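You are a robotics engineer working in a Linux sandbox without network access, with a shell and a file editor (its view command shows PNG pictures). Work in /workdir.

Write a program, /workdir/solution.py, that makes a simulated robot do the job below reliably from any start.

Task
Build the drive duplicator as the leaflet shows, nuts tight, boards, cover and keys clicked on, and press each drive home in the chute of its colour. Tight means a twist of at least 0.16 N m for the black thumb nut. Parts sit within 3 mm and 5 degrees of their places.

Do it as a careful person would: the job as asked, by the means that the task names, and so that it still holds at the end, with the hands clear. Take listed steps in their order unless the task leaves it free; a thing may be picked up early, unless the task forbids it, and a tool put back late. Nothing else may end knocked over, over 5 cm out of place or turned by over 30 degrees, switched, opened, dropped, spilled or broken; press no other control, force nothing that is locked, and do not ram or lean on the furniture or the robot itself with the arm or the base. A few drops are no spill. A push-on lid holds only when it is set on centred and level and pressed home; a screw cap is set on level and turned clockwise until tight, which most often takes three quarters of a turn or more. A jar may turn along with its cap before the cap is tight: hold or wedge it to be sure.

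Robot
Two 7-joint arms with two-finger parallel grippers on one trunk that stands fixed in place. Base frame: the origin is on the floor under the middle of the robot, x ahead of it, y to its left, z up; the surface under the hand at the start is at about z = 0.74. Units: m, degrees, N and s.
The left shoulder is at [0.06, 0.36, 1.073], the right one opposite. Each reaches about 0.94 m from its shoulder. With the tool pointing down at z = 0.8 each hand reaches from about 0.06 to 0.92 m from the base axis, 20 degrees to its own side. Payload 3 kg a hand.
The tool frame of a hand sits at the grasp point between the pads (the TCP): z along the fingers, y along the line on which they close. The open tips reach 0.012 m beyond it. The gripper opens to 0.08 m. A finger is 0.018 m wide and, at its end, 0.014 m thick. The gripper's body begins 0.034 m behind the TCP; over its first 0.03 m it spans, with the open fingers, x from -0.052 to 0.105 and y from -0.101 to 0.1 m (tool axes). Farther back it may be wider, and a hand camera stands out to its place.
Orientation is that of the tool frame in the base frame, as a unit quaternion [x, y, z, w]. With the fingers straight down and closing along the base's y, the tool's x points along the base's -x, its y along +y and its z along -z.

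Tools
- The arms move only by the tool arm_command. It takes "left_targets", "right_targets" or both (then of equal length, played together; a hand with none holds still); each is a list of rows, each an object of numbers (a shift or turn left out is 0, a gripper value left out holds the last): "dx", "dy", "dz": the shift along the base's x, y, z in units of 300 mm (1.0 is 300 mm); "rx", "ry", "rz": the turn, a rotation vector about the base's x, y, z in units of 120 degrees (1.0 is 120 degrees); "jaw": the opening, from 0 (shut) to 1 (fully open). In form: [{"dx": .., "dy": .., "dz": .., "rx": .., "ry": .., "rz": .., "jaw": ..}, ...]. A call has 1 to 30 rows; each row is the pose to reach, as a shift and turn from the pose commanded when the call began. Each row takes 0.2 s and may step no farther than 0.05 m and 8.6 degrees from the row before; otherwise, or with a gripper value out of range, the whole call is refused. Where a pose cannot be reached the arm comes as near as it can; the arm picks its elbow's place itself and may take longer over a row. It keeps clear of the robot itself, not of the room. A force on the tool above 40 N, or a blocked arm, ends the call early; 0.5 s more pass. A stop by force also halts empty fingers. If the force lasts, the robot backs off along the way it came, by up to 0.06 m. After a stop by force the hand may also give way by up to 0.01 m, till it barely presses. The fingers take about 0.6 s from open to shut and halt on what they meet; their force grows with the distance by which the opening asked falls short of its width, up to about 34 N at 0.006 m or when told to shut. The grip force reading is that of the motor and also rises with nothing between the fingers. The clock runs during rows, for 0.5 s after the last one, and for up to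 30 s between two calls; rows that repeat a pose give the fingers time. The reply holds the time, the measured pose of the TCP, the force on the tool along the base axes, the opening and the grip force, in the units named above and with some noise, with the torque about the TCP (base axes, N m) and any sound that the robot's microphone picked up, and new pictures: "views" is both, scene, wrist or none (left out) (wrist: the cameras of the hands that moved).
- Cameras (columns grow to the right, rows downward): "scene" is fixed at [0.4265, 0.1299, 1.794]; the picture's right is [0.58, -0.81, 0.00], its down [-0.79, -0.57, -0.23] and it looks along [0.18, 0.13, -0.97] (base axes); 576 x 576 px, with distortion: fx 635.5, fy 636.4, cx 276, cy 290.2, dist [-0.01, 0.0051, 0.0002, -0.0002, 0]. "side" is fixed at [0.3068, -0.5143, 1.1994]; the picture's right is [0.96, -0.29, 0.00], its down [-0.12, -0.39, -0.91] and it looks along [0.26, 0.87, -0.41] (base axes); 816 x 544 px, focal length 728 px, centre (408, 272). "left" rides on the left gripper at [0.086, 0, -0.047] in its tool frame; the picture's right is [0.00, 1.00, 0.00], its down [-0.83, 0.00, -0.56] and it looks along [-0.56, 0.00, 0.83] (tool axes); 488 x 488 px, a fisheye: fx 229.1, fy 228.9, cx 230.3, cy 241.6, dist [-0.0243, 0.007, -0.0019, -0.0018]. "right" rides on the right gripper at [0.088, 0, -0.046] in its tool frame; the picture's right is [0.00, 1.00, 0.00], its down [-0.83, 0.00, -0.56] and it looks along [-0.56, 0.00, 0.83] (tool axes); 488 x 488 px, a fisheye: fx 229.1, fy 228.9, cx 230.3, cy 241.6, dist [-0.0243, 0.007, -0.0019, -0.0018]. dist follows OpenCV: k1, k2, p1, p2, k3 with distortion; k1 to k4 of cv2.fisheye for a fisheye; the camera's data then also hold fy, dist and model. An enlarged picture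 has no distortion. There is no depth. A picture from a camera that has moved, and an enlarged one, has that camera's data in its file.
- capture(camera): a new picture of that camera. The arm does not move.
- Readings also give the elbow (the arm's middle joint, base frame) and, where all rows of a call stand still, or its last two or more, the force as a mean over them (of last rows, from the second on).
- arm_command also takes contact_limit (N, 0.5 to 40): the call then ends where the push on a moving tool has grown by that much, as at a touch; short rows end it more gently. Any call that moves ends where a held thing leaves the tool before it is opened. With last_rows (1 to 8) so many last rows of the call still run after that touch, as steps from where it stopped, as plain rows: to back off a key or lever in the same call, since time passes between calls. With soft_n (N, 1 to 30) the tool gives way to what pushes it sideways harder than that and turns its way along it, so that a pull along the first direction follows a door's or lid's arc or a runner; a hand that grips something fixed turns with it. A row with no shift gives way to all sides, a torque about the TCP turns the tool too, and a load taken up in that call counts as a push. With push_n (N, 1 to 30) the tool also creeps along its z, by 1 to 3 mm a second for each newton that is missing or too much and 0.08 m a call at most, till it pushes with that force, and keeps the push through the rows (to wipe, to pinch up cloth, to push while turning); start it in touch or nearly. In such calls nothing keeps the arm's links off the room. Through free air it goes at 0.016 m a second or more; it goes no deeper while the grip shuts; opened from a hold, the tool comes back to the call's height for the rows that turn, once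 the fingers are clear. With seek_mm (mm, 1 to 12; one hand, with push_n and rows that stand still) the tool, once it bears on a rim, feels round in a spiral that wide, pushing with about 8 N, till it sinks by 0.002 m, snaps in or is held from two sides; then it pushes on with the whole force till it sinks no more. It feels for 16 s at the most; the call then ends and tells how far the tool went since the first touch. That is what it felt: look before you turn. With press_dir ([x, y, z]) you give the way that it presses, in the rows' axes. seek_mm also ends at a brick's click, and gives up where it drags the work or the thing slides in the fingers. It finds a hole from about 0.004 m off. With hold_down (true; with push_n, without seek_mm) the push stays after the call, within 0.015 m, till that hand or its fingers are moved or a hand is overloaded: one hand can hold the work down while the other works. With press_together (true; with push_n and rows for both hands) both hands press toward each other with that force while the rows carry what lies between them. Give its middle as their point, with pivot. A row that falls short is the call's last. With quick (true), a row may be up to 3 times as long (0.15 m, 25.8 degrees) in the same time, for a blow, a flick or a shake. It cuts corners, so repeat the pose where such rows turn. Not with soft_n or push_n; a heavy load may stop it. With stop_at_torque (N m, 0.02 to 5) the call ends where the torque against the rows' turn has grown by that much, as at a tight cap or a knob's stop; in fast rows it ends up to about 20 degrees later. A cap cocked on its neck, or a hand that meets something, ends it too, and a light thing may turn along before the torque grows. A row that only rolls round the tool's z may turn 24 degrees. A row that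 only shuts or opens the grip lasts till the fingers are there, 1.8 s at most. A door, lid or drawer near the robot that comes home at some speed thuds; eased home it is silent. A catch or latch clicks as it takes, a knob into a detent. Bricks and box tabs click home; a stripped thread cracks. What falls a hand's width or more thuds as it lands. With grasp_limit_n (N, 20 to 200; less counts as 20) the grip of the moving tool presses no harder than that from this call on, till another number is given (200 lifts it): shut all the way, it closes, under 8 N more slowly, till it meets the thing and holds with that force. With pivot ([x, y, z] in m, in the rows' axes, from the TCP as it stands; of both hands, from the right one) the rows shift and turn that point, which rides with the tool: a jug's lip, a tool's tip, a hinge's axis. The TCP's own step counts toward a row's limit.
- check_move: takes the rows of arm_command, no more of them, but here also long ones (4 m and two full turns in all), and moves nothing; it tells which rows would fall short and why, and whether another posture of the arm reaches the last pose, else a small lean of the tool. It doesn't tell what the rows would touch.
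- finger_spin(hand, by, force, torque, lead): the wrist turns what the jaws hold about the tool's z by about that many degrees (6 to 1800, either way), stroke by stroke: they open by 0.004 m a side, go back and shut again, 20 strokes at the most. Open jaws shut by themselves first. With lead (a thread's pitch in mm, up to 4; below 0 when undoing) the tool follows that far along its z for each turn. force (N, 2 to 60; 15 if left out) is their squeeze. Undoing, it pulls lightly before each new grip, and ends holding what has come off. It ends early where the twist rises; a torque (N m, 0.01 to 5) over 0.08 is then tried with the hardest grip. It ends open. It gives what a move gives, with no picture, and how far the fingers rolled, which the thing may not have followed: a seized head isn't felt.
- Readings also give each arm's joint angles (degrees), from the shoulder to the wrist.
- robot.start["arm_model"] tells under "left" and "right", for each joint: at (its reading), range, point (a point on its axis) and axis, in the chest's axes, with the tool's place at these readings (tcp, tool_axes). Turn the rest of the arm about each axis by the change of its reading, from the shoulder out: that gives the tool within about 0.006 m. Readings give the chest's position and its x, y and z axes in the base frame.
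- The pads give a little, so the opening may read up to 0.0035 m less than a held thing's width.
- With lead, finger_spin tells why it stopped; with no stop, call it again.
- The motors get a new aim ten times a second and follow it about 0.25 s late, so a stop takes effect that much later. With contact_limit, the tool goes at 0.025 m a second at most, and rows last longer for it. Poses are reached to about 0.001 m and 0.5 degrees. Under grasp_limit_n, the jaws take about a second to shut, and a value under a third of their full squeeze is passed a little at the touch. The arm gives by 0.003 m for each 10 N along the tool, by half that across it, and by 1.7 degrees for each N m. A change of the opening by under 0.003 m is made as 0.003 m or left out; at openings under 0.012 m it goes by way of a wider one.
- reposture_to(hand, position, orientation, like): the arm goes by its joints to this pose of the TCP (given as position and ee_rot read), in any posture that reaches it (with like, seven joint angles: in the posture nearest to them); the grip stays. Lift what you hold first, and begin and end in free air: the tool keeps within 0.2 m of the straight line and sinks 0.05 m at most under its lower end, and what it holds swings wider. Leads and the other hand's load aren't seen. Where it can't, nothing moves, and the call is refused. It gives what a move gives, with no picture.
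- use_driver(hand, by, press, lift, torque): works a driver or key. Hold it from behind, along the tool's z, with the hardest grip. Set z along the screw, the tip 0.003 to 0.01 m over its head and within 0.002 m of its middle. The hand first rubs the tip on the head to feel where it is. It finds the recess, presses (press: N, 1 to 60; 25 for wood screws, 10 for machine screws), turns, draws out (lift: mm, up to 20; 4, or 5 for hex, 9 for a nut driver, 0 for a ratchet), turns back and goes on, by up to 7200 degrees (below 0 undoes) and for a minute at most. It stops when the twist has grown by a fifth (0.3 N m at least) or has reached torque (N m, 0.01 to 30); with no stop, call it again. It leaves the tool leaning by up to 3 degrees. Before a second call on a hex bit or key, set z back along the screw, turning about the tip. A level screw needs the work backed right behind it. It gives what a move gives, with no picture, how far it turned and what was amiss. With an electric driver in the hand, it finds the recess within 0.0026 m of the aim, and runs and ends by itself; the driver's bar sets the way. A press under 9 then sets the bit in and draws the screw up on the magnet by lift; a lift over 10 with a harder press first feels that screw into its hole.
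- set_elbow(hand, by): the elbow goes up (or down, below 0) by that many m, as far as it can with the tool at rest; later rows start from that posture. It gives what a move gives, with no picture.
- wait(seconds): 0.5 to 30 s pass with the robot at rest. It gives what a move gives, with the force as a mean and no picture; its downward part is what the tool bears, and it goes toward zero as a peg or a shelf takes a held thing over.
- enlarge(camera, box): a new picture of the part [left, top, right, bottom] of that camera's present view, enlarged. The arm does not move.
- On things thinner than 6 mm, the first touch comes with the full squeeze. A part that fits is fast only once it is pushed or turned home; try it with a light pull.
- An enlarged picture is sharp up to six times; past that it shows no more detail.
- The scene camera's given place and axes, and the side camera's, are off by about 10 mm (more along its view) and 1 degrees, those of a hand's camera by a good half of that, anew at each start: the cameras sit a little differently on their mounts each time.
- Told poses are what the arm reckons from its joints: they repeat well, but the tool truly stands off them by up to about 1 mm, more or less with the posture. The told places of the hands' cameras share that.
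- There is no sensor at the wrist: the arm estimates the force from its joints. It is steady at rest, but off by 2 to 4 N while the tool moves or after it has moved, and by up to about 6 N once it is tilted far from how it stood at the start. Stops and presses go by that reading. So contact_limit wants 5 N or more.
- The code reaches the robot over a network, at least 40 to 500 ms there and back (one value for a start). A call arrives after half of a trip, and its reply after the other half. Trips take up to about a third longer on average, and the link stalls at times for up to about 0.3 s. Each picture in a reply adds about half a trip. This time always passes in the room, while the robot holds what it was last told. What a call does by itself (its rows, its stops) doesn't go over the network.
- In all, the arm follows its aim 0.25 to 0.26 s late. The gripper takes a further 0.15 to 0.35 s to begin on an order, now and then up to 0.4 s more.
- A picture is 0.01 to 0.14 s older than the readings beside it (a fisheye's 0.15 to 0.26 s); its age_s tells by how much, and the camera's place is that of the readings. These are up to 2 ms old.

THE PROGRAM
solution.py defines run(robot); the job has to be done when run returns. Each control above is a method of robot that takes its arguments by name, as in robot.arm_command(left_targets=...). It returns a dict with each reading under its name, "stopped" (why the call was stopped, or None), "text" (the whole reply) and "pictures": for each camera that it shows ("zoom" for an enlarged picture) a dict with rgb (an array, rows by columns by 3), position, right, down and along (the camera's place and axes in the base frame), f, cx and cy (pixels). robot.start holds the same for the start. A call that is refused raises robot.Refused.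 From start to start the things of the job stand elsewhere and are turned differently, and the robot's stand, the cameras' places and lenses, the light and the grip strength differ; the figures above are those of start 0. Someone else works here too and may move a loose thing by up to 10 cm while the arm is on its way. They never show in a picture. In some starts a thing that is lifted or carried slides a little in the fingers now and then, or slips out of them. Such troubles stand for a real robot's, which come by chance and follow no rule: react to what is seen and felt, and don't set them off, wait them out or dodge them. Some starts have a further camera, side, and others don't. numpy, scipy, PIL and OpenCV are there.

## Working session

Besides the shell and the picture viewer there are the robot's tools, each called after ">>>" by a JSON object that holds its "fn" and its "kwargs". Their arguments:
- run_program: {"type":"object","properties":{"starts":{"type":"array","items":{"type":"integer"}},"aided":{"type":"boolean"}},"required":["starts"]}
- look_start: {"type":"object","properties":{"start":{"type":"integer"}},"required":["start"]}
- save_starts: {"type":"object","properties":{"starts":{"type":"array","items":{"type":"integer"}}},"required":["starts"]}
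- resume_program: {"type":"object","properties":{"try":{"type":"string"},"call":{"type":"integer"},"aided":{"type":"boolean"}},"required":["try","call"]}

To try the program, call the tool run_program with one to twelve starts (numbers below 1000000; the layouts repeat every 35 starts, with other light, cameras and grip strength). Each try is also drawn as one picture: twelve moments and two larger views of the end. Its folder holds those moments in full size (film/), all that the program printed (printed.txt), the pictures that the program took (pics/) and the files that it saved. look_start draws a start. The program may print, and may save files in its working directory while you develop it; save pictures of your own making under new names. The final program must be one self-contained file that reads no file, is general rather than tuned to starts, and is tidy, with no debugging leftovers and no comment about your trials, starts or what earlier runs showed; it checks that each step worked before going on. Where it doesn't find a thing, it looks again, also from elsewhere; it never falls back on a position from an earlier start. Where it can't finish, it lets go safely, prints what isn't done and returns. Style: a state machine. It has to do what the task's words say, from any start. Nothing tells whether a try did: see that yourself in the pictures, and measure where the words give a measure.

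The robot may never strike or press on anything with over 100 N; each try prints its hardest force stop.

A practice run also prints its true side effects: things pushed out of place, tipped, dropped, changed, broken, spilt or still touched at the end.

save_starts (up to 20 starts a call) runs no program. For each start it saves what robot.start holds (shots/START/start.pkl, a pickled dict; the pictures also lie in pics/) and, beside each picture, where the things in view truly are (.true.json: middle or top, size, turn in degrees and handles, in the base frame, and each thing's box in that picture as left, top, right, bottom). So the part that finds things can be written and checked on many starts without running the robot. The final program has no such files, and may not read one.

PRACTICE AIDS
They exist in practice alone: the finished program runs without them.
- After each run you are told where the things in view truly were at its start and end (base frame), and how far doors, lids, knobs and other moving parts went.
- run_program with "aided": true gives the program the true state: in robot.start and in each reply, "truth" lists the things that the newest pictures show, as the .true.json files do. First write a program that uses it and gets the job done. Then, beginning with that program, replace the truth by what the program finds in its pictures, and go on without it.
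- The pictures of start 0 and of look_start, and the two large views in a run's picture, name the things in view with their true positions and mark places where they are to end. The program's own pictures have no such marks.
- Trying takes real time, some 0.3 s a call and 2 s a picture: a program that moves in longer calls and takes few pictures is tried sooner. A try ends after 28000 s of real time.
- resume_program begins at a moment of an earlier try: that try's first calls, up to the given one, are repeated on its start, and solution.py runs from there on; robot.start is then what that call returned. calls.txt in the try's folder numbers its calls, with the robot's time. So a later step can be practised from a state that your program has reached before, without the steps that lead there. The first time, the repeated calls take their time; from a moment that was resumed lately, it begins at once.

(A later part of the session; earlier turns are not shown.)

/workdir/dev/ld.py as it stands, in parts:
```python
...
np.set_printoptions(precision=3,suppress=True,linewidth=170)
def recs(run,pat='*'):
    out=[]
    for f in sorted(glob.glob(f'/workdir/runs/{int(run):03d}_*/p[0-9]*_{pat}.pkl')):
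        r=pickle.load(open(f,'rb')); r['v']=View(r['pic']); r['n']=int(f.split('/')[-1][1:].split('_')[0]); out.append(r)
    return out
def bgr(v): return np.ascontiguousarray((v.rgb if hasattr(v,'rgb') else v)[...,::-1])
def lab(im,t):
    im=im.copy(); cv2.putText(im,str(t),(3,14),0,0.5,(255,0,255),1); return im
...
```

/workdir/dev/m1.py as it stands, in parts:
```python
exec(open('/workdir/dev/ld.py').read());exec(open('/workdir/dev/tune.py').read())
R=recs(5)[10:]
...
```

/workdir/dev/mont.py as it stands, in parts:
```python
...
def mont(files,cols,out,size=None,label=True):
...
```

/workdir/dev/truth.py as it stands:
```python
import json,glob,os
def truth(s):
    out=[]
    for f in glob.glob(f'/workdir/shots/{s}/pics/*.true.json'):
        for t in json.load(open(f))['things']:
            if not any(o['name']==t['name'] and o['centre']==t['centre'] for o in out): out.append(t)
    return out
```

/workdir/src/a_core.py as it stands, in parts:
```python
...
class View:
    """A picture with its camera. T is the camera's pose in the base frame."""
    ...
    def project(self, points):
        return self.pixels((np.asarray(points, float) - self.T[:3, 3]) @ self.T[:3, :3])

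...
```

```bash
cd /workdir && for s in 14 15 22; do echo == $s; ls runs/008_start$s | grep pkl | tr '\n' ' '; echo; cut -c1-260 runs/008_start$s/printed.txt | head -30; done; cat dev/mont.py
```

```text
== 14
p000_displaymodule.pkl p001_displaymodule.pkl p002_displaymodule.pkl p003_displaymodule.pkl p004_switchboard.pkl p005_switchboardz.pkl p006_switchboardz.pkl p007_switchboard.pkl p008_switchboardz.pkl p009_switchboardz.pkl p010_switchboard.pkl p011_switchboardz.pkl p012_switchboardz.pkl p013_switchboard.pkl p014_switchboardz.pkl p015_switchboardz.pkl p016_switchboard.pkl p017_switchboardz.pkl p018_switchboardz.pkl p019_redcap.pkl p020_redcap.pkl p021_redcap.pkl p022_redcap.pkl p023_ctx.pkl p024_ctx.pkl p025_ctx.pkl p026_ctx.pkl p027_ctx.pkl p028_ctx.pkl p029_ctx.pkl p030_ctx.pkl 
go left t=21.0 stopped stopped in row 2 (left hand): the arm was blocked (forearm on something outside); the commanded pose is now the measured one p [521.9 380.8 820.3] err [-3.3  8.   1. ] 47.95 F [0.0, 0.4, 0.2] M [-0.21, 0.21, 0.05] w 0.0799 0.0 the left f
elbow 1.3999999999999986 [-136.4, 42.3, 136.8, 159.4, -32.9, 58.7, -2.2] [-152.0, 35.7, 152.4, 160.5, -19.8, 53.6, -12.8] left hand out of reach, approached as far as the arm can: row 1
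elbow 1.3999999999999915 [-137.0, 42.2, 137.4, 159.7, -32.9, 58.3, -2.7] [-153.3, 35.3, 153.8, 160.6, -18.8, 53.2, -13.8] left hand out of reach, approached as far as the arm can: row 1
real 45.974220275878906 Wed Dec 30 00:34:43 2026
== 15
p000_orangechute.pkl p001_orangechutez.pkl p002_orangechutez.pkl p003_orangechute.pkl p004_orangechutez.pkl p005_orangechutez.pkl p006_orangechute.pkl p007_orangechutez.pkl p008_orangechutez.pkl p009_orangechute.pkl p010_orangechutez.pkl p011_orangechutez.pkl p012_targetdrive.pkl p013_targetdrivez.pkl p014_targetdrive.pkl p015_targetdrivez.pkl p016_targetdrive.pkl p017_targetdrivez.pkl p018_targetdrive.pkl p019_targetdrivez.pkl p020_targetdrive.pkl p021_targetdrivez.pkl 
elbow 1.3000000000000007 [-21.8, -34.9, 24.7, 160.6, 17.5, 53.0, -42.0] [-13.8, -33.2, 16.4, 160.9, 11.3, 51.9, -37.2] left hand out of reach, approached as far as the arm can: row 1
go right t=36.7 stopped None p [ 758.1 -134.4  960.2] err [-4.   1.   1.6] 4.98 F [-0.3, 1.1, -2.1] M [0.22, 0.0, -0.14] w 0.08 0.1 right hand out of reach, approached as far as the arm can: row 6 (row 6: the arm is stretched; short by 0.004 m and 5.0 degrees)
elbow 1.1000000000000014 [-9.6, -32.5, 11.9, 160.8, 8.0, 51.6, -34.7] [-9.6, -32.5, 11.9, 160.8, 8.0, 51.6, -34.7] right hand out of reach, approached as far as the arm can: row 1
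real 33.32305145263672 Wed Dec 30 00:34:31 2026
== 22
p000_duplicatorbase.pkl p001_duplicatorbasez.pkl p002_duplicatorbasez.pkl p003_duplicatorbasez.pkl p004_duplicatorbasez.pkl p005_duplicatorbase.pkl p006_duplicatorbasez.pkl p007_duplicatorbasez.pkl p008_duplicatorbasez.pkl p009_duplicatorbasez.pkl p010_duplicatorbase.pkl p011_duplicatorbasez.pkl p012_duplicatorbasez.pkl p013_duplicatorbasez.pkl p014_duplicatorbasez.pkl p015_duplicatorbase.pkl p016_duplicatorbasez.pkl p017_duplicatorbasez.pkl p018_duplicatorbasez.pkl p019_duplicatorbasez.pkl p020_duplicatorbase.pkl p021_duplicatorbasez.pkl p022_duplicatorbasez.pkl p023_duplicatorbasez.pkl p024_duplicatorbasez.pkl p025_duplicatorbase.pkl p026_duplicatorbasez.pkl p027_duplicatorbasez.pkl p028_duplicatorbasez.pkl p029_duplicatorbasez.pkl p030_clampbar.pkl p031_clampbar.pkl p032_clampbar.pkl p033_clampbar.pkl p034_connectorboard.pkl p035_connectorboardz.pkl p036_connectorboard.pkl p037_connectorboardz.pkl p038_connectorboard.pkl p039_connectorboardz.pkl p040_connectorboard.pkl p041_connectorboardz.pkl p042_connectorboard.pkl p043_connectorboardz.pkl p044_blacknut.pkl p045_blacknut.pkl p046_blacknut.pkl p047_blacknut.pkl p048_blacknut.pkl p049_whitecap.pkl p050_whitecap.pkl p051_whitecap.pkl p052_whitecap.pkl p053_whitecap.pkl 
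elbow 1.8000000000000043 [-43.5, -44.4, 46.3, 159.1, 35.9, 60.3, -56.3] [-4.0, -32.3, 5.9, 161.2, 4.2, 51.1, -31.7] left hand out of reach, approached as far as the arm can: row 1
go left t=52.9 stopped stopped in row 3 (left hand): the arm was blocked; the commanded pose is now the measured one p [595.1 241.1 824.3] err [-8.3  8.3 -0.7] 42.50 F [-0.9, 0.8, -1.5] M [-0.09, -0.07, -0.06] w 0.08 0.0 the left forearm leant on something, up
go left t=64.7 stopped None p [712.4 148.  811. ] err [-3.9  0.7  0.6] 3.40 F [-0.6, -0.2, -0.8] M [-0.06, -0.05, -0.02] w 0.08 0.1 left hand out of reach, approached as far as the arm can: row 8 (row 8: the arm is stretched; short by 0.004 m and 3.0 degrees)
elbow 1.3999999999999915 [-38.1, -40.9, 41.2, 159.5, 30.8, 57.6, -52.4] [-18.6, -34.2, 21.3, 160.8, 15.1, 52.3, -40.1] left hand out of reach, approached as far as the arm can: row 1
go left t=97.6 stopped stopped in row 14 (left hand): the arm was blocked (forearm on something outside); the commanded pose is now the measured one p [464.4 247.  981.5] err [  64.4 -103.   -18.5] 33.00 F [-0.2, 1.0, -0.1] M [-0.1, -0.02, -0.07] w 0.08 0.1 th
elbow 1.7000000000000028 [-101.3, 27.6, 119.1, 146.2, -36.6, 55.8, -18.1] [-135.5, 15.5, 152.6, 147.9, -17.4, 48.5, -32.6] left hand out of reach, approached as far as the arm can: row 1
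elbow 1.7999999999999972 [-51.8, -51.5, 53.6, 158.1, 43.9, 66.1, -62.6] [-12.0, -33.0, 14.4, 161.0, 10.1, 51.7, -36.3] left hand out of reach, approached as far as the arm can: row 1
real 81.56784868240356 Wed Dec 30 00:35:19 2026
import sys,cv2,numpy as np
def mont(files,cols,out,size=None,label=True):
    ims=[cv2.imread(f) if isinstance(f,str) else f for f in files]
    if size: ims=[cv2.resize(i,(size,int(size*i.shape[0]/i.shape[1])),interpolation=cv2.INTER_AREA if size<i.shape[1] else cv2.INTER_CUBIC) for i in ims]
    h=max(i.shape[0] for i in ims); w=max(i.shape[1] for i in ims)
    rows=(len(ims)+cols-1)//cols
    M=np.zeros((rows*h,cols*w,3),np.uint8)
    for k,i in enumerate(ims):
        M[k//cols*h:k//cols*h+i.shape[0],k%cols*w:k%cols*w+i.shape[1]]=i
        if label and isinstance(files[k],str): cv2.putText(M,files[k].split('/')[-1][:-4],(k%cols*w+3,k//cols*h+14),0,0.5,(255,0,255),1)
    cv2.imwrite(out,M)
if __name__=='__main__':
    mont(sys.argv[4:],int(sys.argv[2]),sys.argv[1],int(sys.argv[3]) or None)
```

View /workdir/start0/pics/000_scene.png

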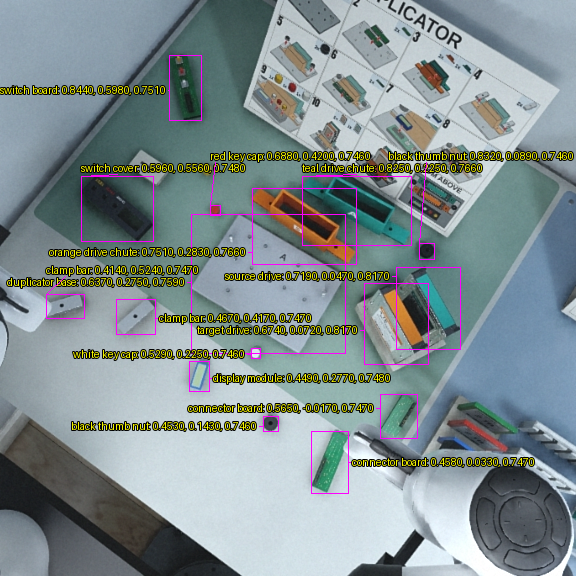

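View /workdir/start0/pics/000_side.png

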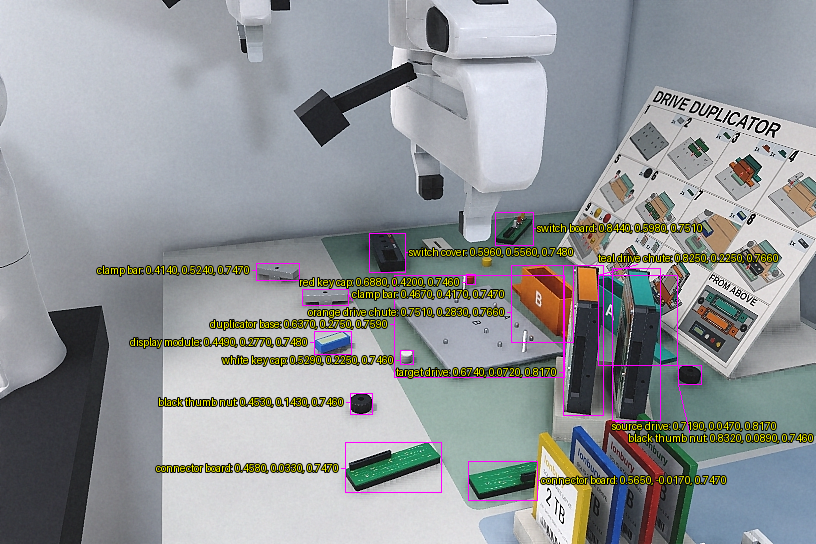

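```bash
cd /workdir && python3 - <<'E'
import re
s=open('dev/ld.py').read()
s=s.replace("def recs(run,pat='*'):","def recs(run,pat='*',start='*'):").replace("{int(run):03d}_*/p","{int(run):03d}_start{start}/p")
open('dev/ld.py','w').write(s)
exec(s)
R=recs(8,start=15)
mont([lab(bgr(r['v']),r['n']) for r in R[:12]],4,'v/a.png',400)
mont([lab(bgr(r['v']),r['n']) for r in R[12:]],4,'v/b.png',400)
print(R[0]['v'].size)
for t in R[0]['truth']: print(t)
E
```

```text
[488 488]
{'name': 'duplicator base', 'centre': [0.523, 0.097, 0.759], 'size': [0.208, 0.15, 0.039], 'yaw': -60.0, 'tilt': 0, 'foot_top_z': [0.74, 0.779]}
{'name': 'orange drive chute', 'centre': [0.801, 0.165, 0.766], 'size': [0.196, 0.035, 0.052], 'yaw': -81.0, 'tilt': 0, 'foot_top_z': [0.74, 0.792]}
{'name': 'teal drive chute', 'centre': [0.868, 0.097, 0.766], 'size': [0.196, 0.035, 0.052], 'yaw': -90.0, 'tilt': 0, 'foot_top_z': [0.74, 0.792]}
{'name': 'clamp bar', 'centre': [0.861, 0.314, 0.747], 'size': [0.02, 0.064, 0.015], 'yaw': -109.0, 'tilt': 0, 'foot_top_z': [0.74, 0.755]}
{'name': 'clamp bar', 'centre': [0.519, 0.413, 0.747], 'size': [0.02, 0.064, 0.015], 'yaw': -12.0, 'tilt': 0, 'foot_top_z': [0.74, 0.755]}
{'name': 'connector board', 'centre': [0.624, -0.102, 0.747], 'size': [0.09, 0.026, 0.015], 'yaw': -92.0, 'tilt': 0, 'foot_top_z': [0.74, 0.755]}
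{'name': 'target drive', 'centre': [0.722, -0.119, 0.817], 'size': [0.102, 0.026, 0.147], 'yaw': -120.0, 'tilt': 0, 'foot_top_z': [0.744, 0.891]}
{'name': 'connector board', 'centre': [0.726, 0.16, 0.747], 'size': [0.09, 0.026, 0.015], 'yaw': 104.0, 'tilt': 0, 'foot_top_z': [0.74, 0.755]}
{'name': 'source drive', 'centre': [0.767, -0.145, 0.817], 'size': [0.102, 0.026, 0.147], 'yaw': -120.0, 'tilt': 0, 'foot_top_z': [0.744, 0.891]}
{'name': 'black thumb nut', 'centre': [0.697, -0.004, 0.746], 'size': [0.024, 0.024, 0.012], 'yaw': -39.0, 'tilt': 0, 'foot_top_z': [0.74, 0.752]}
{'name': 'black thumb nut', 'centre': [0.788, 0.005, 0.746], 'size': [0.024, 0.024, 0.012], 'yaw': 103.0, 'tilt': 0, 'foot_top_z': [0.74, 0.752]}
{'name': 'switch board', 'centre': [0.645, 0.336, 0.751], 'size': [0.12, 0.032, 0.022], 'yaw': -127.0, 'tilt': 0, 'foot_top_z': [0.74, 0.762]}
{'name': 'display module', 'centre': [0.77, 0.495, 0.748], 'size': [0.042, 0.018, 0.017], 'yaw': -37.0, 'tilt': 0, 'foot_top_z': [0.74, 0.757]}
{'name': 'switch cover', 'centre': [0.922, 0.412, 0.748], 'size': [0.127, 0.039, 0.016], 'yaw': -41.0, 'tilt': 0, 'foot_top_z': [0.74, 0.756]}
{'name': 'white key cap', 'centre': [0.674, 0.139, 0.746], 'size': [0.015, 0.015, 0.011], 'yaw': -44.0, 'tilt': 0, 'foot_top_z': [0.74, 0.751]}
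{'name': 'red key cap', 'centre': [0.738, 0.321, 0.746], 'size': [0.015, 0.015, 0.011], 'yaw': -152.0, 'tilt': 0, 'foot_top_z': [0.74, 0.751]}
```

View /workdir/v/a.png

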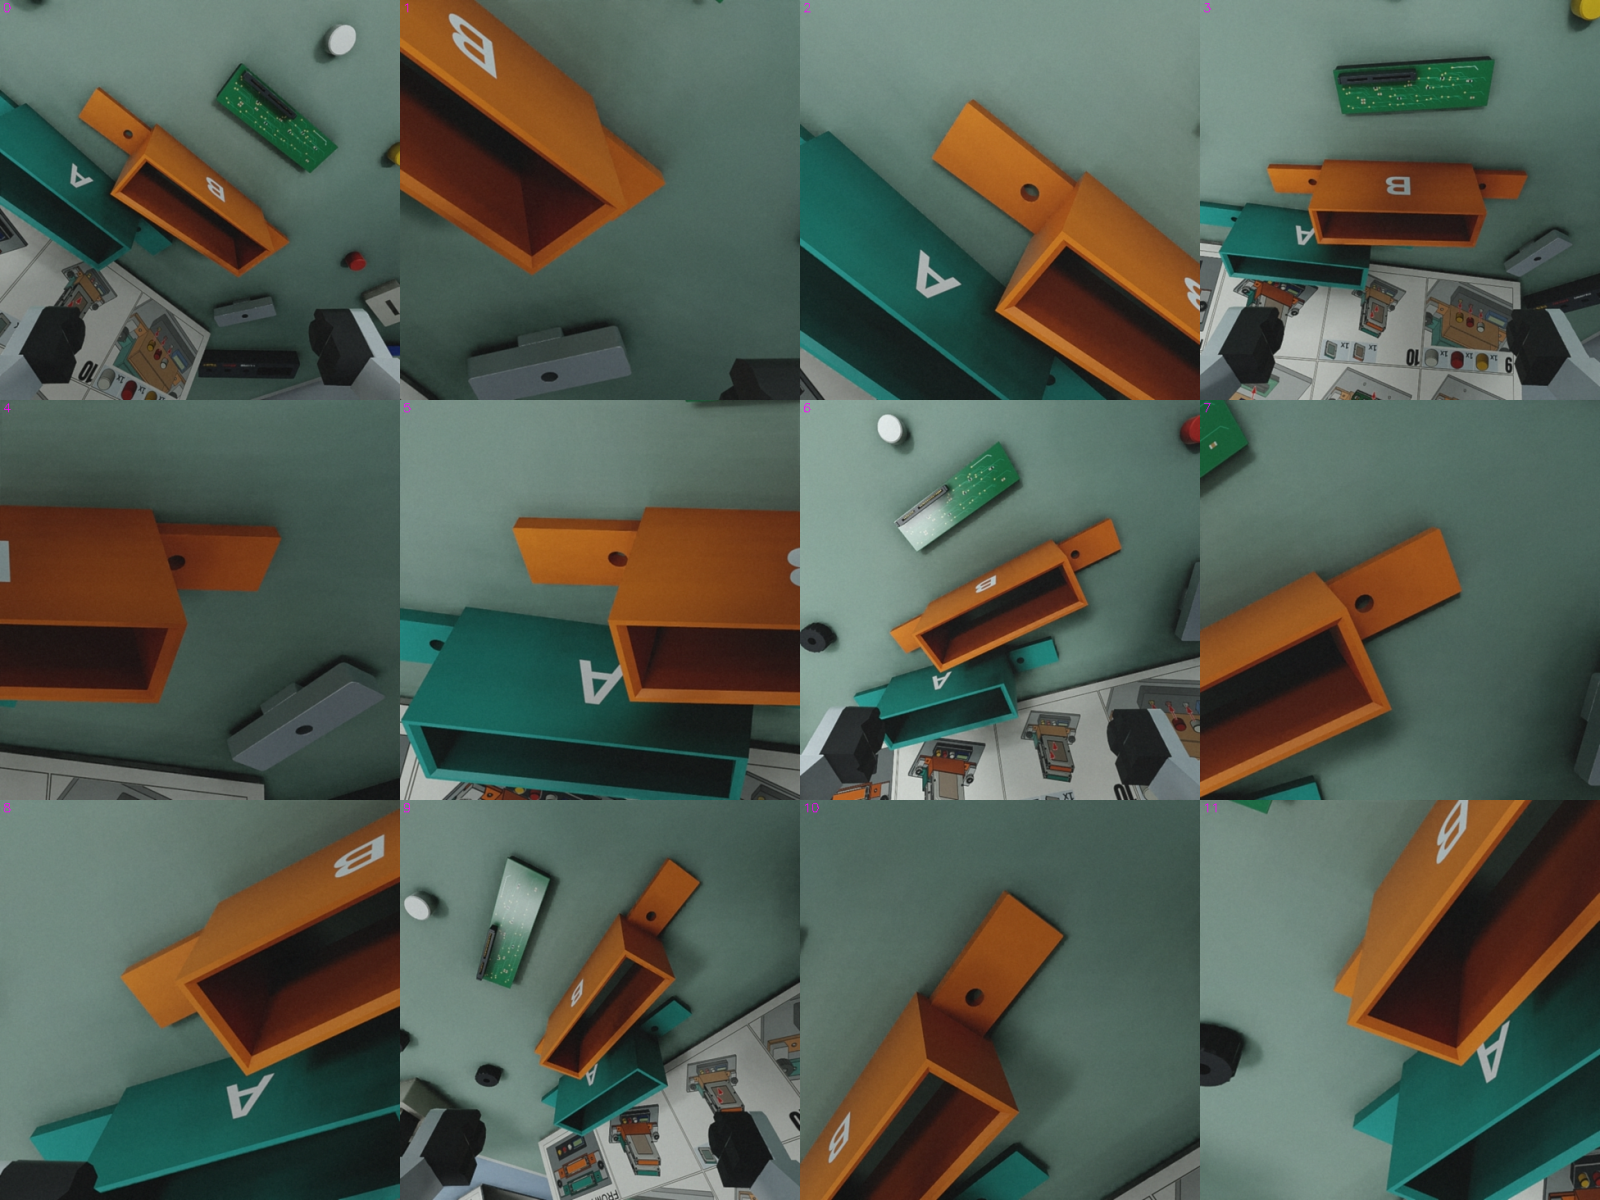

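View /workdir/v/b.png

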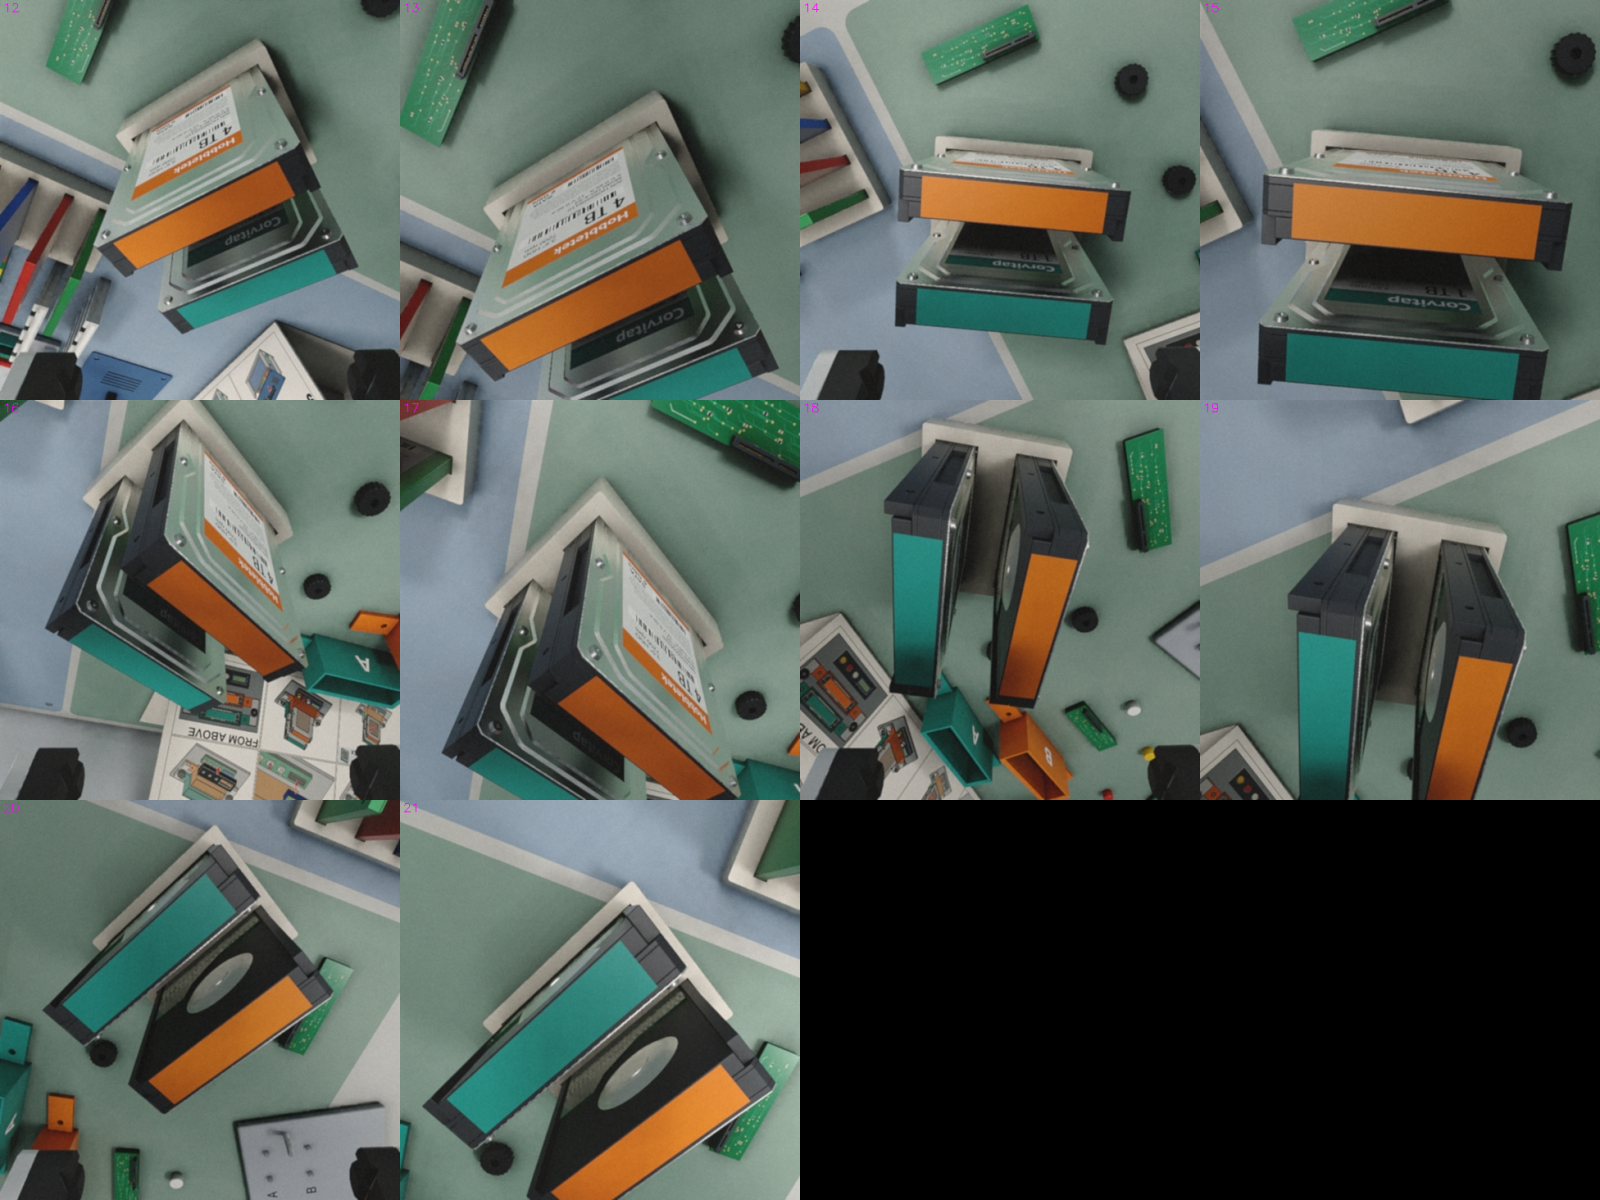

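```bash
cd /workdir && python3 - <<'E'
exec(open('dev/ld.py').read())
R=recs(8,start=14)
mont([lab(bgr(R[i]['v']),i) for i in [0,1,2,3,4,5,6,8,9,10,11,12,14,15,19,21]],4,'v/a.png',400)
mont([lab(bgr(r['v']),r['n']) for r in R[23:27]],4,'v/b.png',400)
for t in R[0]['truth']: print(t)
E
```

```text
{'name': 'duplicator base', 'centre': [0.66, 0.167, 0.759], 'size': [0.208, 0.15, 0.039], 'yaw': -81.0, 'tilt': 0, 'foot_top_z': [0.74, 0.779]}
{'name': 'orange drive chute', 'centre': [0.813, 0.217, 0.766], 'size': [0.196, 0.035, 0.052], 'yaw': -89.0, 'tilt': 0, 'foot_top_z': [0.74, 0.792]}
{'name': 'teal drive chute', 'centre': [0.871, 0.202, 0.766], 'size': [0.196, 0.035, 0.052], 'yaw': -90.0, 'tilt': 0, 'foot_top_z': [0.74, 0.792]}
{'name': 'clamp bar', 'centre': [0.85, 0.374, 0.747], 'size': [0.02, 0.064, 0.015], 'yaw': 72.0, 'tilt': 0, 'foot_top_z': [0.74, 0.755]}
{'name': 'clamp bar', 'centre': [0.661, 0.566, 0.747], 'size': [0.02, 0.064, 0.015], 'yaw': 152.0, 'tilt': 0, 'foot_top_z': [0.74, 0.755]}
{'name': 'connector board', 'centre': [0.503, -0.035, 0.747], 'size': [0.09, 0.026, 0.015], 'yaw': -22.0, 'tilt': 0, 'foot_top_z': [0.74, 0.755]}
{'name': 'target drive', 'centre': [0.798, -0.035, 0.817], 'size': [0.102, 0.026, 0.147], 'yaw': -82.0, 'tilt': 0, 'foot_top_z': [0.744, 0.891]}
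{'name': 'connector board', 'centre': [0.609, -0.013, 0.747], 'size': [0.09, 0.026, 0.015], 'yaw': 128.0, 'tilt': 0, 'foot_top_z': [0.74, 0.755]}
{'name': 'source drive', 'centre': [0.85, -0.027, 0.817], 'size': [0.102, 0.026, 0.147], 'yaw': -82.0, 'tilt': 0, 'foot_top_z': [0.744, 0.891]}
{'name': 'black thumb nut', 'centre': [0.517, 0.136, 0.746], 'size': [0.024, 0.024, 0.012], 'yaw': 155.0, 'tilt': 0, 'foot_top_z': [0.74, 0.752]}
{'name': 'black thumb nut', 'centre': [0.682, -0.059, 0.746], 'size': [0.024, 0.024, 0.012], 'yaw': -167.0, 'tilt': 0, 'foot_top_z': [0.74, 0.752]}
{'name': 'switch board', 'centre': [0.461, 0.262, 0.751], 'size': [0.12, 0.032, 0.022], 'yaw': -162.0, 'tilt': 0, 'foot_top_z': [0.74, 0.762]}
{'name': 'display module', 'centre': [0.526, 0.375, 0.748], 'size': [0.042, 0.018, 0.017], 'yaw': 62.0, 'tilt': 0, 'foot_top_z': [0.74, 0.757]}
{'name': 'switch cover', 'centre': [0.642, 0.371, 0.748], 'size': [0.127, 0.039, 0.016], 'yaw': -128.0, 'tilt': 0, 'foot_top_z': [0.74, 0.756]}
{'name': 'white key cap', 'centre': [0.723, 0.423, 0.746], 'size': [0.015, 0.015, 0.011], 'yaw': 32.0, 'tilt': 0, 'foot_top_z': [0.74, 0.751]}
{'name': 'red key cap', 'centre': [0.515, 0.465, 0.746], 'size': [0.015, 0.015, 0.011], 'yaw': -106.0, 'tilt': 0, 'foot_top_z': [0.74, 0.751]}
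```

View /workdir/v/a.png

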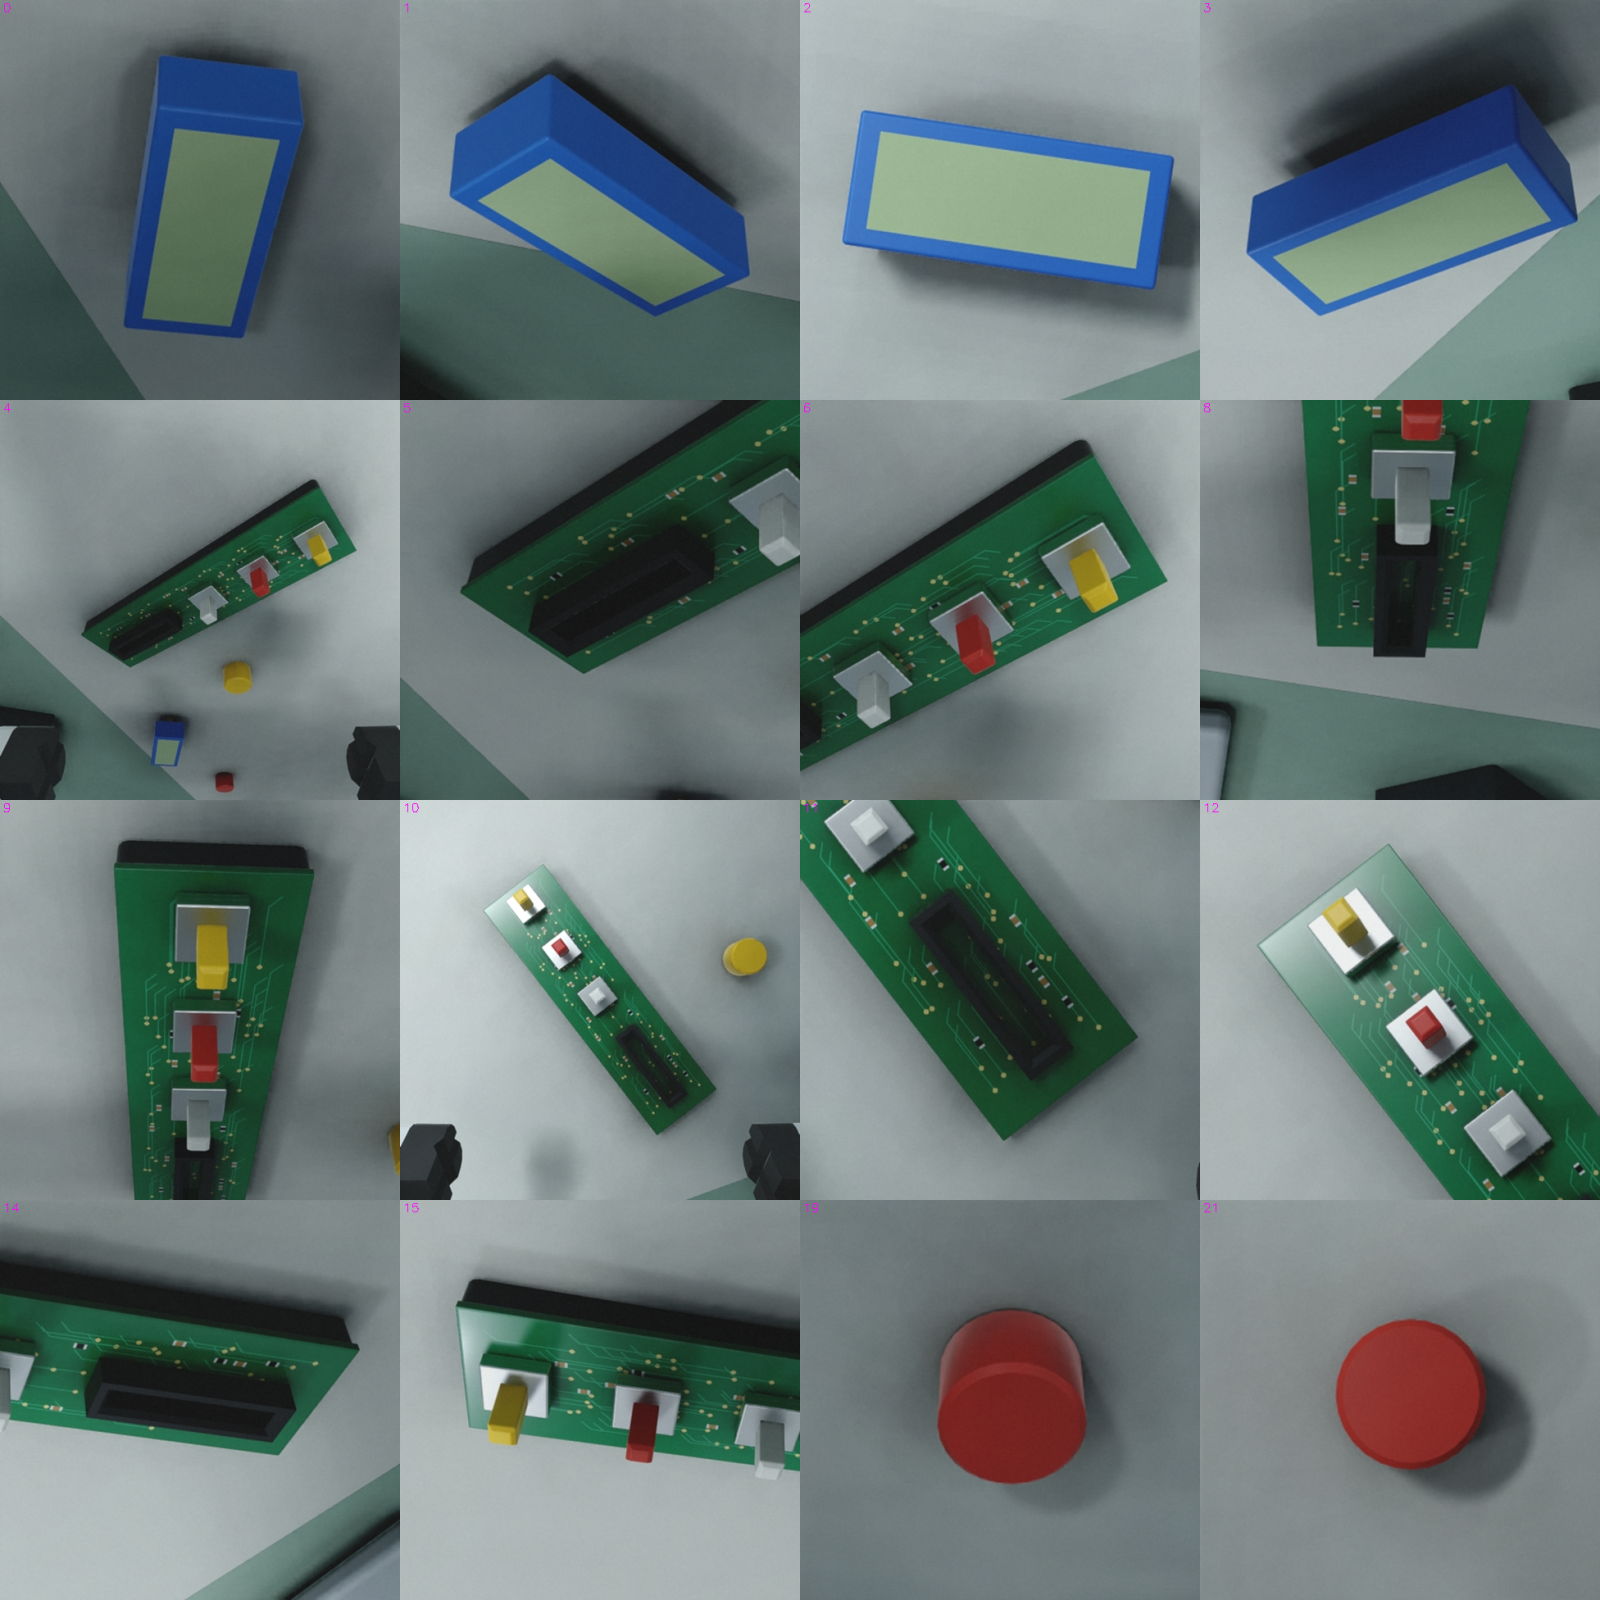

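View /workdir/v/b.png

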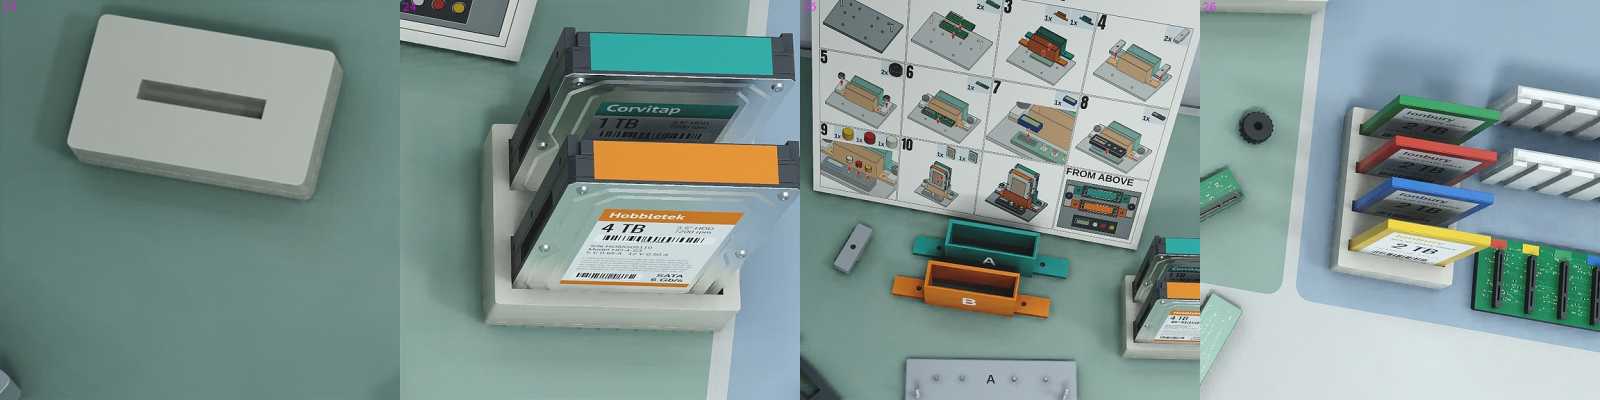

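```bash
cd /workdir && python3 - <<'E'
exec(open('dev/ld.py').read())
from truth import truth
ims=[]
for s in range(35):
    st=pickle.load(open(f'shots/{s}/start.pkl','rb'))
    v=View(st['pictures']['scene'])
    res=0.004
    xs=np.arange(1.35,0.2,-res);ys=np.arange(0.9,-0.75,-res);Y,X=np.meshgrid(ys,xs)
    uv=v.project(np.stack([X,Y,0*X+0.74],-1)).astype(np.float32)
    im=cv2.remap(cv2.GaussianBlur(bgr(v),(0,0),0.8),uv[...,0],uv[...,1],cv2.INTER_LINEAR)
    for x in (0.4,0.6,0.8,1.0):
        for y in (-0.4,-0.2,0,0.2,0.4,0.6): cv2.drawMarker(im,(int((0.9-y)/res),int((1.35-x)/res)),(255,0,255),cv2.MARKER_CROSS,3)
    ims.append(lab(im,s))
    print(s,list(st['pictures']),v.T[:3,3],round(v.f[0]),v.size,st['left_position'],st['right_position'],[t['foot_top_z'] for t in truth(s) if t['name']=='display module'])
mont(ims[:16],4,'v/a.png')
E
```

```text
0 ['scene', 'right', 'left', 'side'] [0.426 0.13  1.794] 636 [576 576] [0.398, 0.4877, 1.0843] [0.484, -0.0356, 1.0299] [[0.74, 0.757]]
1 ['scene', 'right', 'left', 'side'] [ 0.345 -0.063  1.903] 724 [576 576] [0.5475, 0.393, 0.9805] [0.4245, -0.5688, 1.0199] [[0.74, 0.757]]
2 ['scene', 'right', 'left', 'side'] [0.37  0.143 1.816] 655 [576 576] [0.4456, 0.3399, 1.069] [0.4822, -0.0517, 1.0269] [[0.74, 0.757]]
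3 ['scene', 'right', 'left', 'side'] [0.474 0.324 1.746] 582 [576 576] [0.4929, 0.4434, 1.0431] [0.6574, -0.0165, 1.0387] [[0.74, 0.757]]
4 ['scene', 'right', 'left', 'side'] [ 0.343 -0.175  2.136] 786 [576 576] [0.5776, 0.3689, 1.0786] [0.5497, -0.1132, 1.0384] [[0.74, 0.757]]
5 ['scene', 'right', 'left', 'side'] [0.773 0.03  1.81 ] 675 [576 576] [0.4284, 0.3978, 1.0139] [0.4851, 0.0086, 1.0537] [[0.74, 0.757]]
6 ['scene', 'right', 'left', 'side'] [ 0.436 -0.025  1.756] 481 [576 576] [0.4694, 0.3007, 1.0098] [0.601, -0.1396, 1.0744] [[0.74, 0.757]]
7 ['scene', 'right', 'left', 'side'] [ 0.349 -0.08   1.777] 652 [576 576] [0.5846, 0.3761, 1.0745] [0.6742, -0.1685, 1.0389] [[0.74, 0.757]]
8 ['scene', 'right', 'left', 'side'] [0.507 0.177 1.745] 687 [576 576] [0.4432, 0.2746, 1.0245] [0.504, -0.1159, 1.0606] [[0.74, 0.757]]
9 ['scene', 'right', 'left', 'side'] [0.43  0.092 1.746] 645 [576 576] [0.5445, 0.3386, 1.0633] [0.6429, -0.1601, 0.9869] [[0.74, 0.757]]
10 ['scene', 'right', 'left', 'side'] [0.466 0.113 1.718] 616 [576 576] [0.5014, 0.2799, 1.0326] [0.5877, -0.1693, 1.0032] [[0.74, 0.757]]
11 ['scene', 'right', 'left', 'side'] [0.755 0.11  1.767] 612 [576 576] [0.4791, 0.3422, 1.069] [0.5931, -0.1545, 1.055] [[0.74, 0.757]]
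12 ['scene', 'right', 'left', 'side'] [0.742 0.183 1.788] 489 [576 576] [0.5897, 0.2877, 1.072] [0.6523, -0.1188, 1.0759] [[0.74, 0.757]]
13 ['scene', 'right', 'left', 'side'] [0.449 0.066 1.772] 498 [576 576] [0.433, 0.2806, 1.0197] [0.606, -0.1303, 0.9909] [[0.74, 0.757]]
14 ['scene', 'right', 'left', 'side'] [0.364 0.166 1.757] 575 [576 576] [0.459, 0.4721, 1.0783] [0.4068, -0.0606, 1.0536] [[0.74, 0.757]]
15 ['scene', 'right', 'left', 'side'] [0.423 0.331 1.752] 563 [576 576] [0.3915, 0.3414, 1.0087] [0.4789, -0.0789, 1.0322] [[0.74, 0.757]]
16 ['scene', 'right', 'left', 'side'] [0.403 0.178 1.782] 634 [576 576] [0.419, 0.3725, 1.0473] [0.5532, -0.1423, 1.0024] [[0.74, 0.757]]
17 ['scene', 'right', 'left', 'side'] [0.209 0.029 1.806] 644 [576 576] [0.425, 0.3812, 0.9973] [0.4795, -0.0735, 1.0164] [[0.74, 0.757]]
18 ['scene', 'right', 'left', 'side'] [0.384 0.175 1.728] 729 [576 576] [0.4837, 0.3717, 1.0305] [0.407, -0.0476, 1.0526] [[0.74, 0.757]]
19 ['scene', 'right', 'left', 'side'] [0.342 0.152 1.704] 584 [576 576] [0.4765, 0.3444, 1.0874] [0.6389, -0.1171, 1.0211] [[0.74, 0.757]]
20 ['scene', 'right', 'left', 'side'] [ 0.289 -0.062  2.069] 786 [576 576] [0.5463, 0.3941, 0.9905] [0.5754, -0.0267, 1.0082] [[0.74, 0.757]]
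21 ['scene', 'right', 'left', 'side'] [0.302 0.127 1.729] 590 [576 576] [0.444, 0.3919, 0.9916] [0.5503, -0.1415, 1.0355] [[0.74, 0.757]]
22 ['scene', 'right', 'left', 'side'] [0.463 0.349 1.759] 513 [576 576] [0.3999, 0.3445, 1.0139] [0.5733, 0.0161, 1.0845] [[0.74, 0.757]]
23 ['scene', 'right', 'left', 'side'] [0.38  0.183 1.737] 657 [576 576] [0.4451, 0.3804, 1.0409] [0.621, -0.144, 1.0002] [[0.74, 0.757]]
24 ['scene', 'right', 'left', 'side'] [0.321 0.049 1.69 ] 741 [576 576] [0.43, 0.3487, 1.0322] [0.534, -0.0618, 0.997] [[0.74, 0.757]]
25 ['scene', 'right', 'left', 'side'] [0.703 0.16  1.813] 610 [576 576] [0.4304, 0.3548, 1.0496] [0.545, -0.1073, 1.0269] [[0.74, 0.757]]
26 ['scene', 'right', 'left', 'side'] [0.31  0.023 1.712] 556 [576 576] [0.5352, 0.4182, 1.0002] [0.6518, -0.1655, 1.0201] [[0.74, 0.757]]
27 ['scene', 'right', 'left', 'side'] [0.301 0.174 1.793] 595 [576 576] [0.5051, 0.4367, 1.0531] [0.6798, -0.106, 1.0602] [[0.74, 0.757]]
28 ['scene', 'right', 'left', 'side'] [0.395 0.032 1.744] 622 [576 576] [0.4526, 0.3047, 1.0733] [0.5044, -0.162, 1.0557] [[0.74, 0.757]]
29 ['scene', 'right', 'left', 'side'] [0.458 0.36  1.762] 543 [576 576] [0.4433, 0.3338, 1.0163] [0.4826, -0.0508, 1.0091] [[0.74, 0.757]]
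30 ['scene', 'right', 'left', 'side'] [0.484 0.083 1.762] 685 [576 576] [0.5244, 0.2895, 1.05] [0.6688, -0.1596, 1.0377] [[0.74, 0.757]]
31 ['scene', 'right', 'left', 'side'] [0.428 0.069 1.782] 559 [576 576] [0.4797, 0.2938, 1.0421] [0.6801, -0.1504, 1.058] [[0.74, 0.757]]
32 ['scene', 'right', 'left', 'side'] [0.36  0.13  1.741] 604 [576 576] [0.4687, 0.3897, 1.0778] [0.5144, -0.0294, 1.0363] [[0.74, 0.757]]
33 ['scene', 'right', 'left', 'side'] [0.385 0.304 1.764] 608 [576 576] [0.406, 0.4086, 1.0258] [0.6566, 0.0345, 1.0011] [[0.74, 0.757]]
34 ['scene', 'right', 'left', 'side'] [0.437 0.103 1.744] 519 [576 576] [0.5174, 0.471, 1.0587] [0.5099, -0.0821, 1.0106] [[0.74, 0.757]]
```

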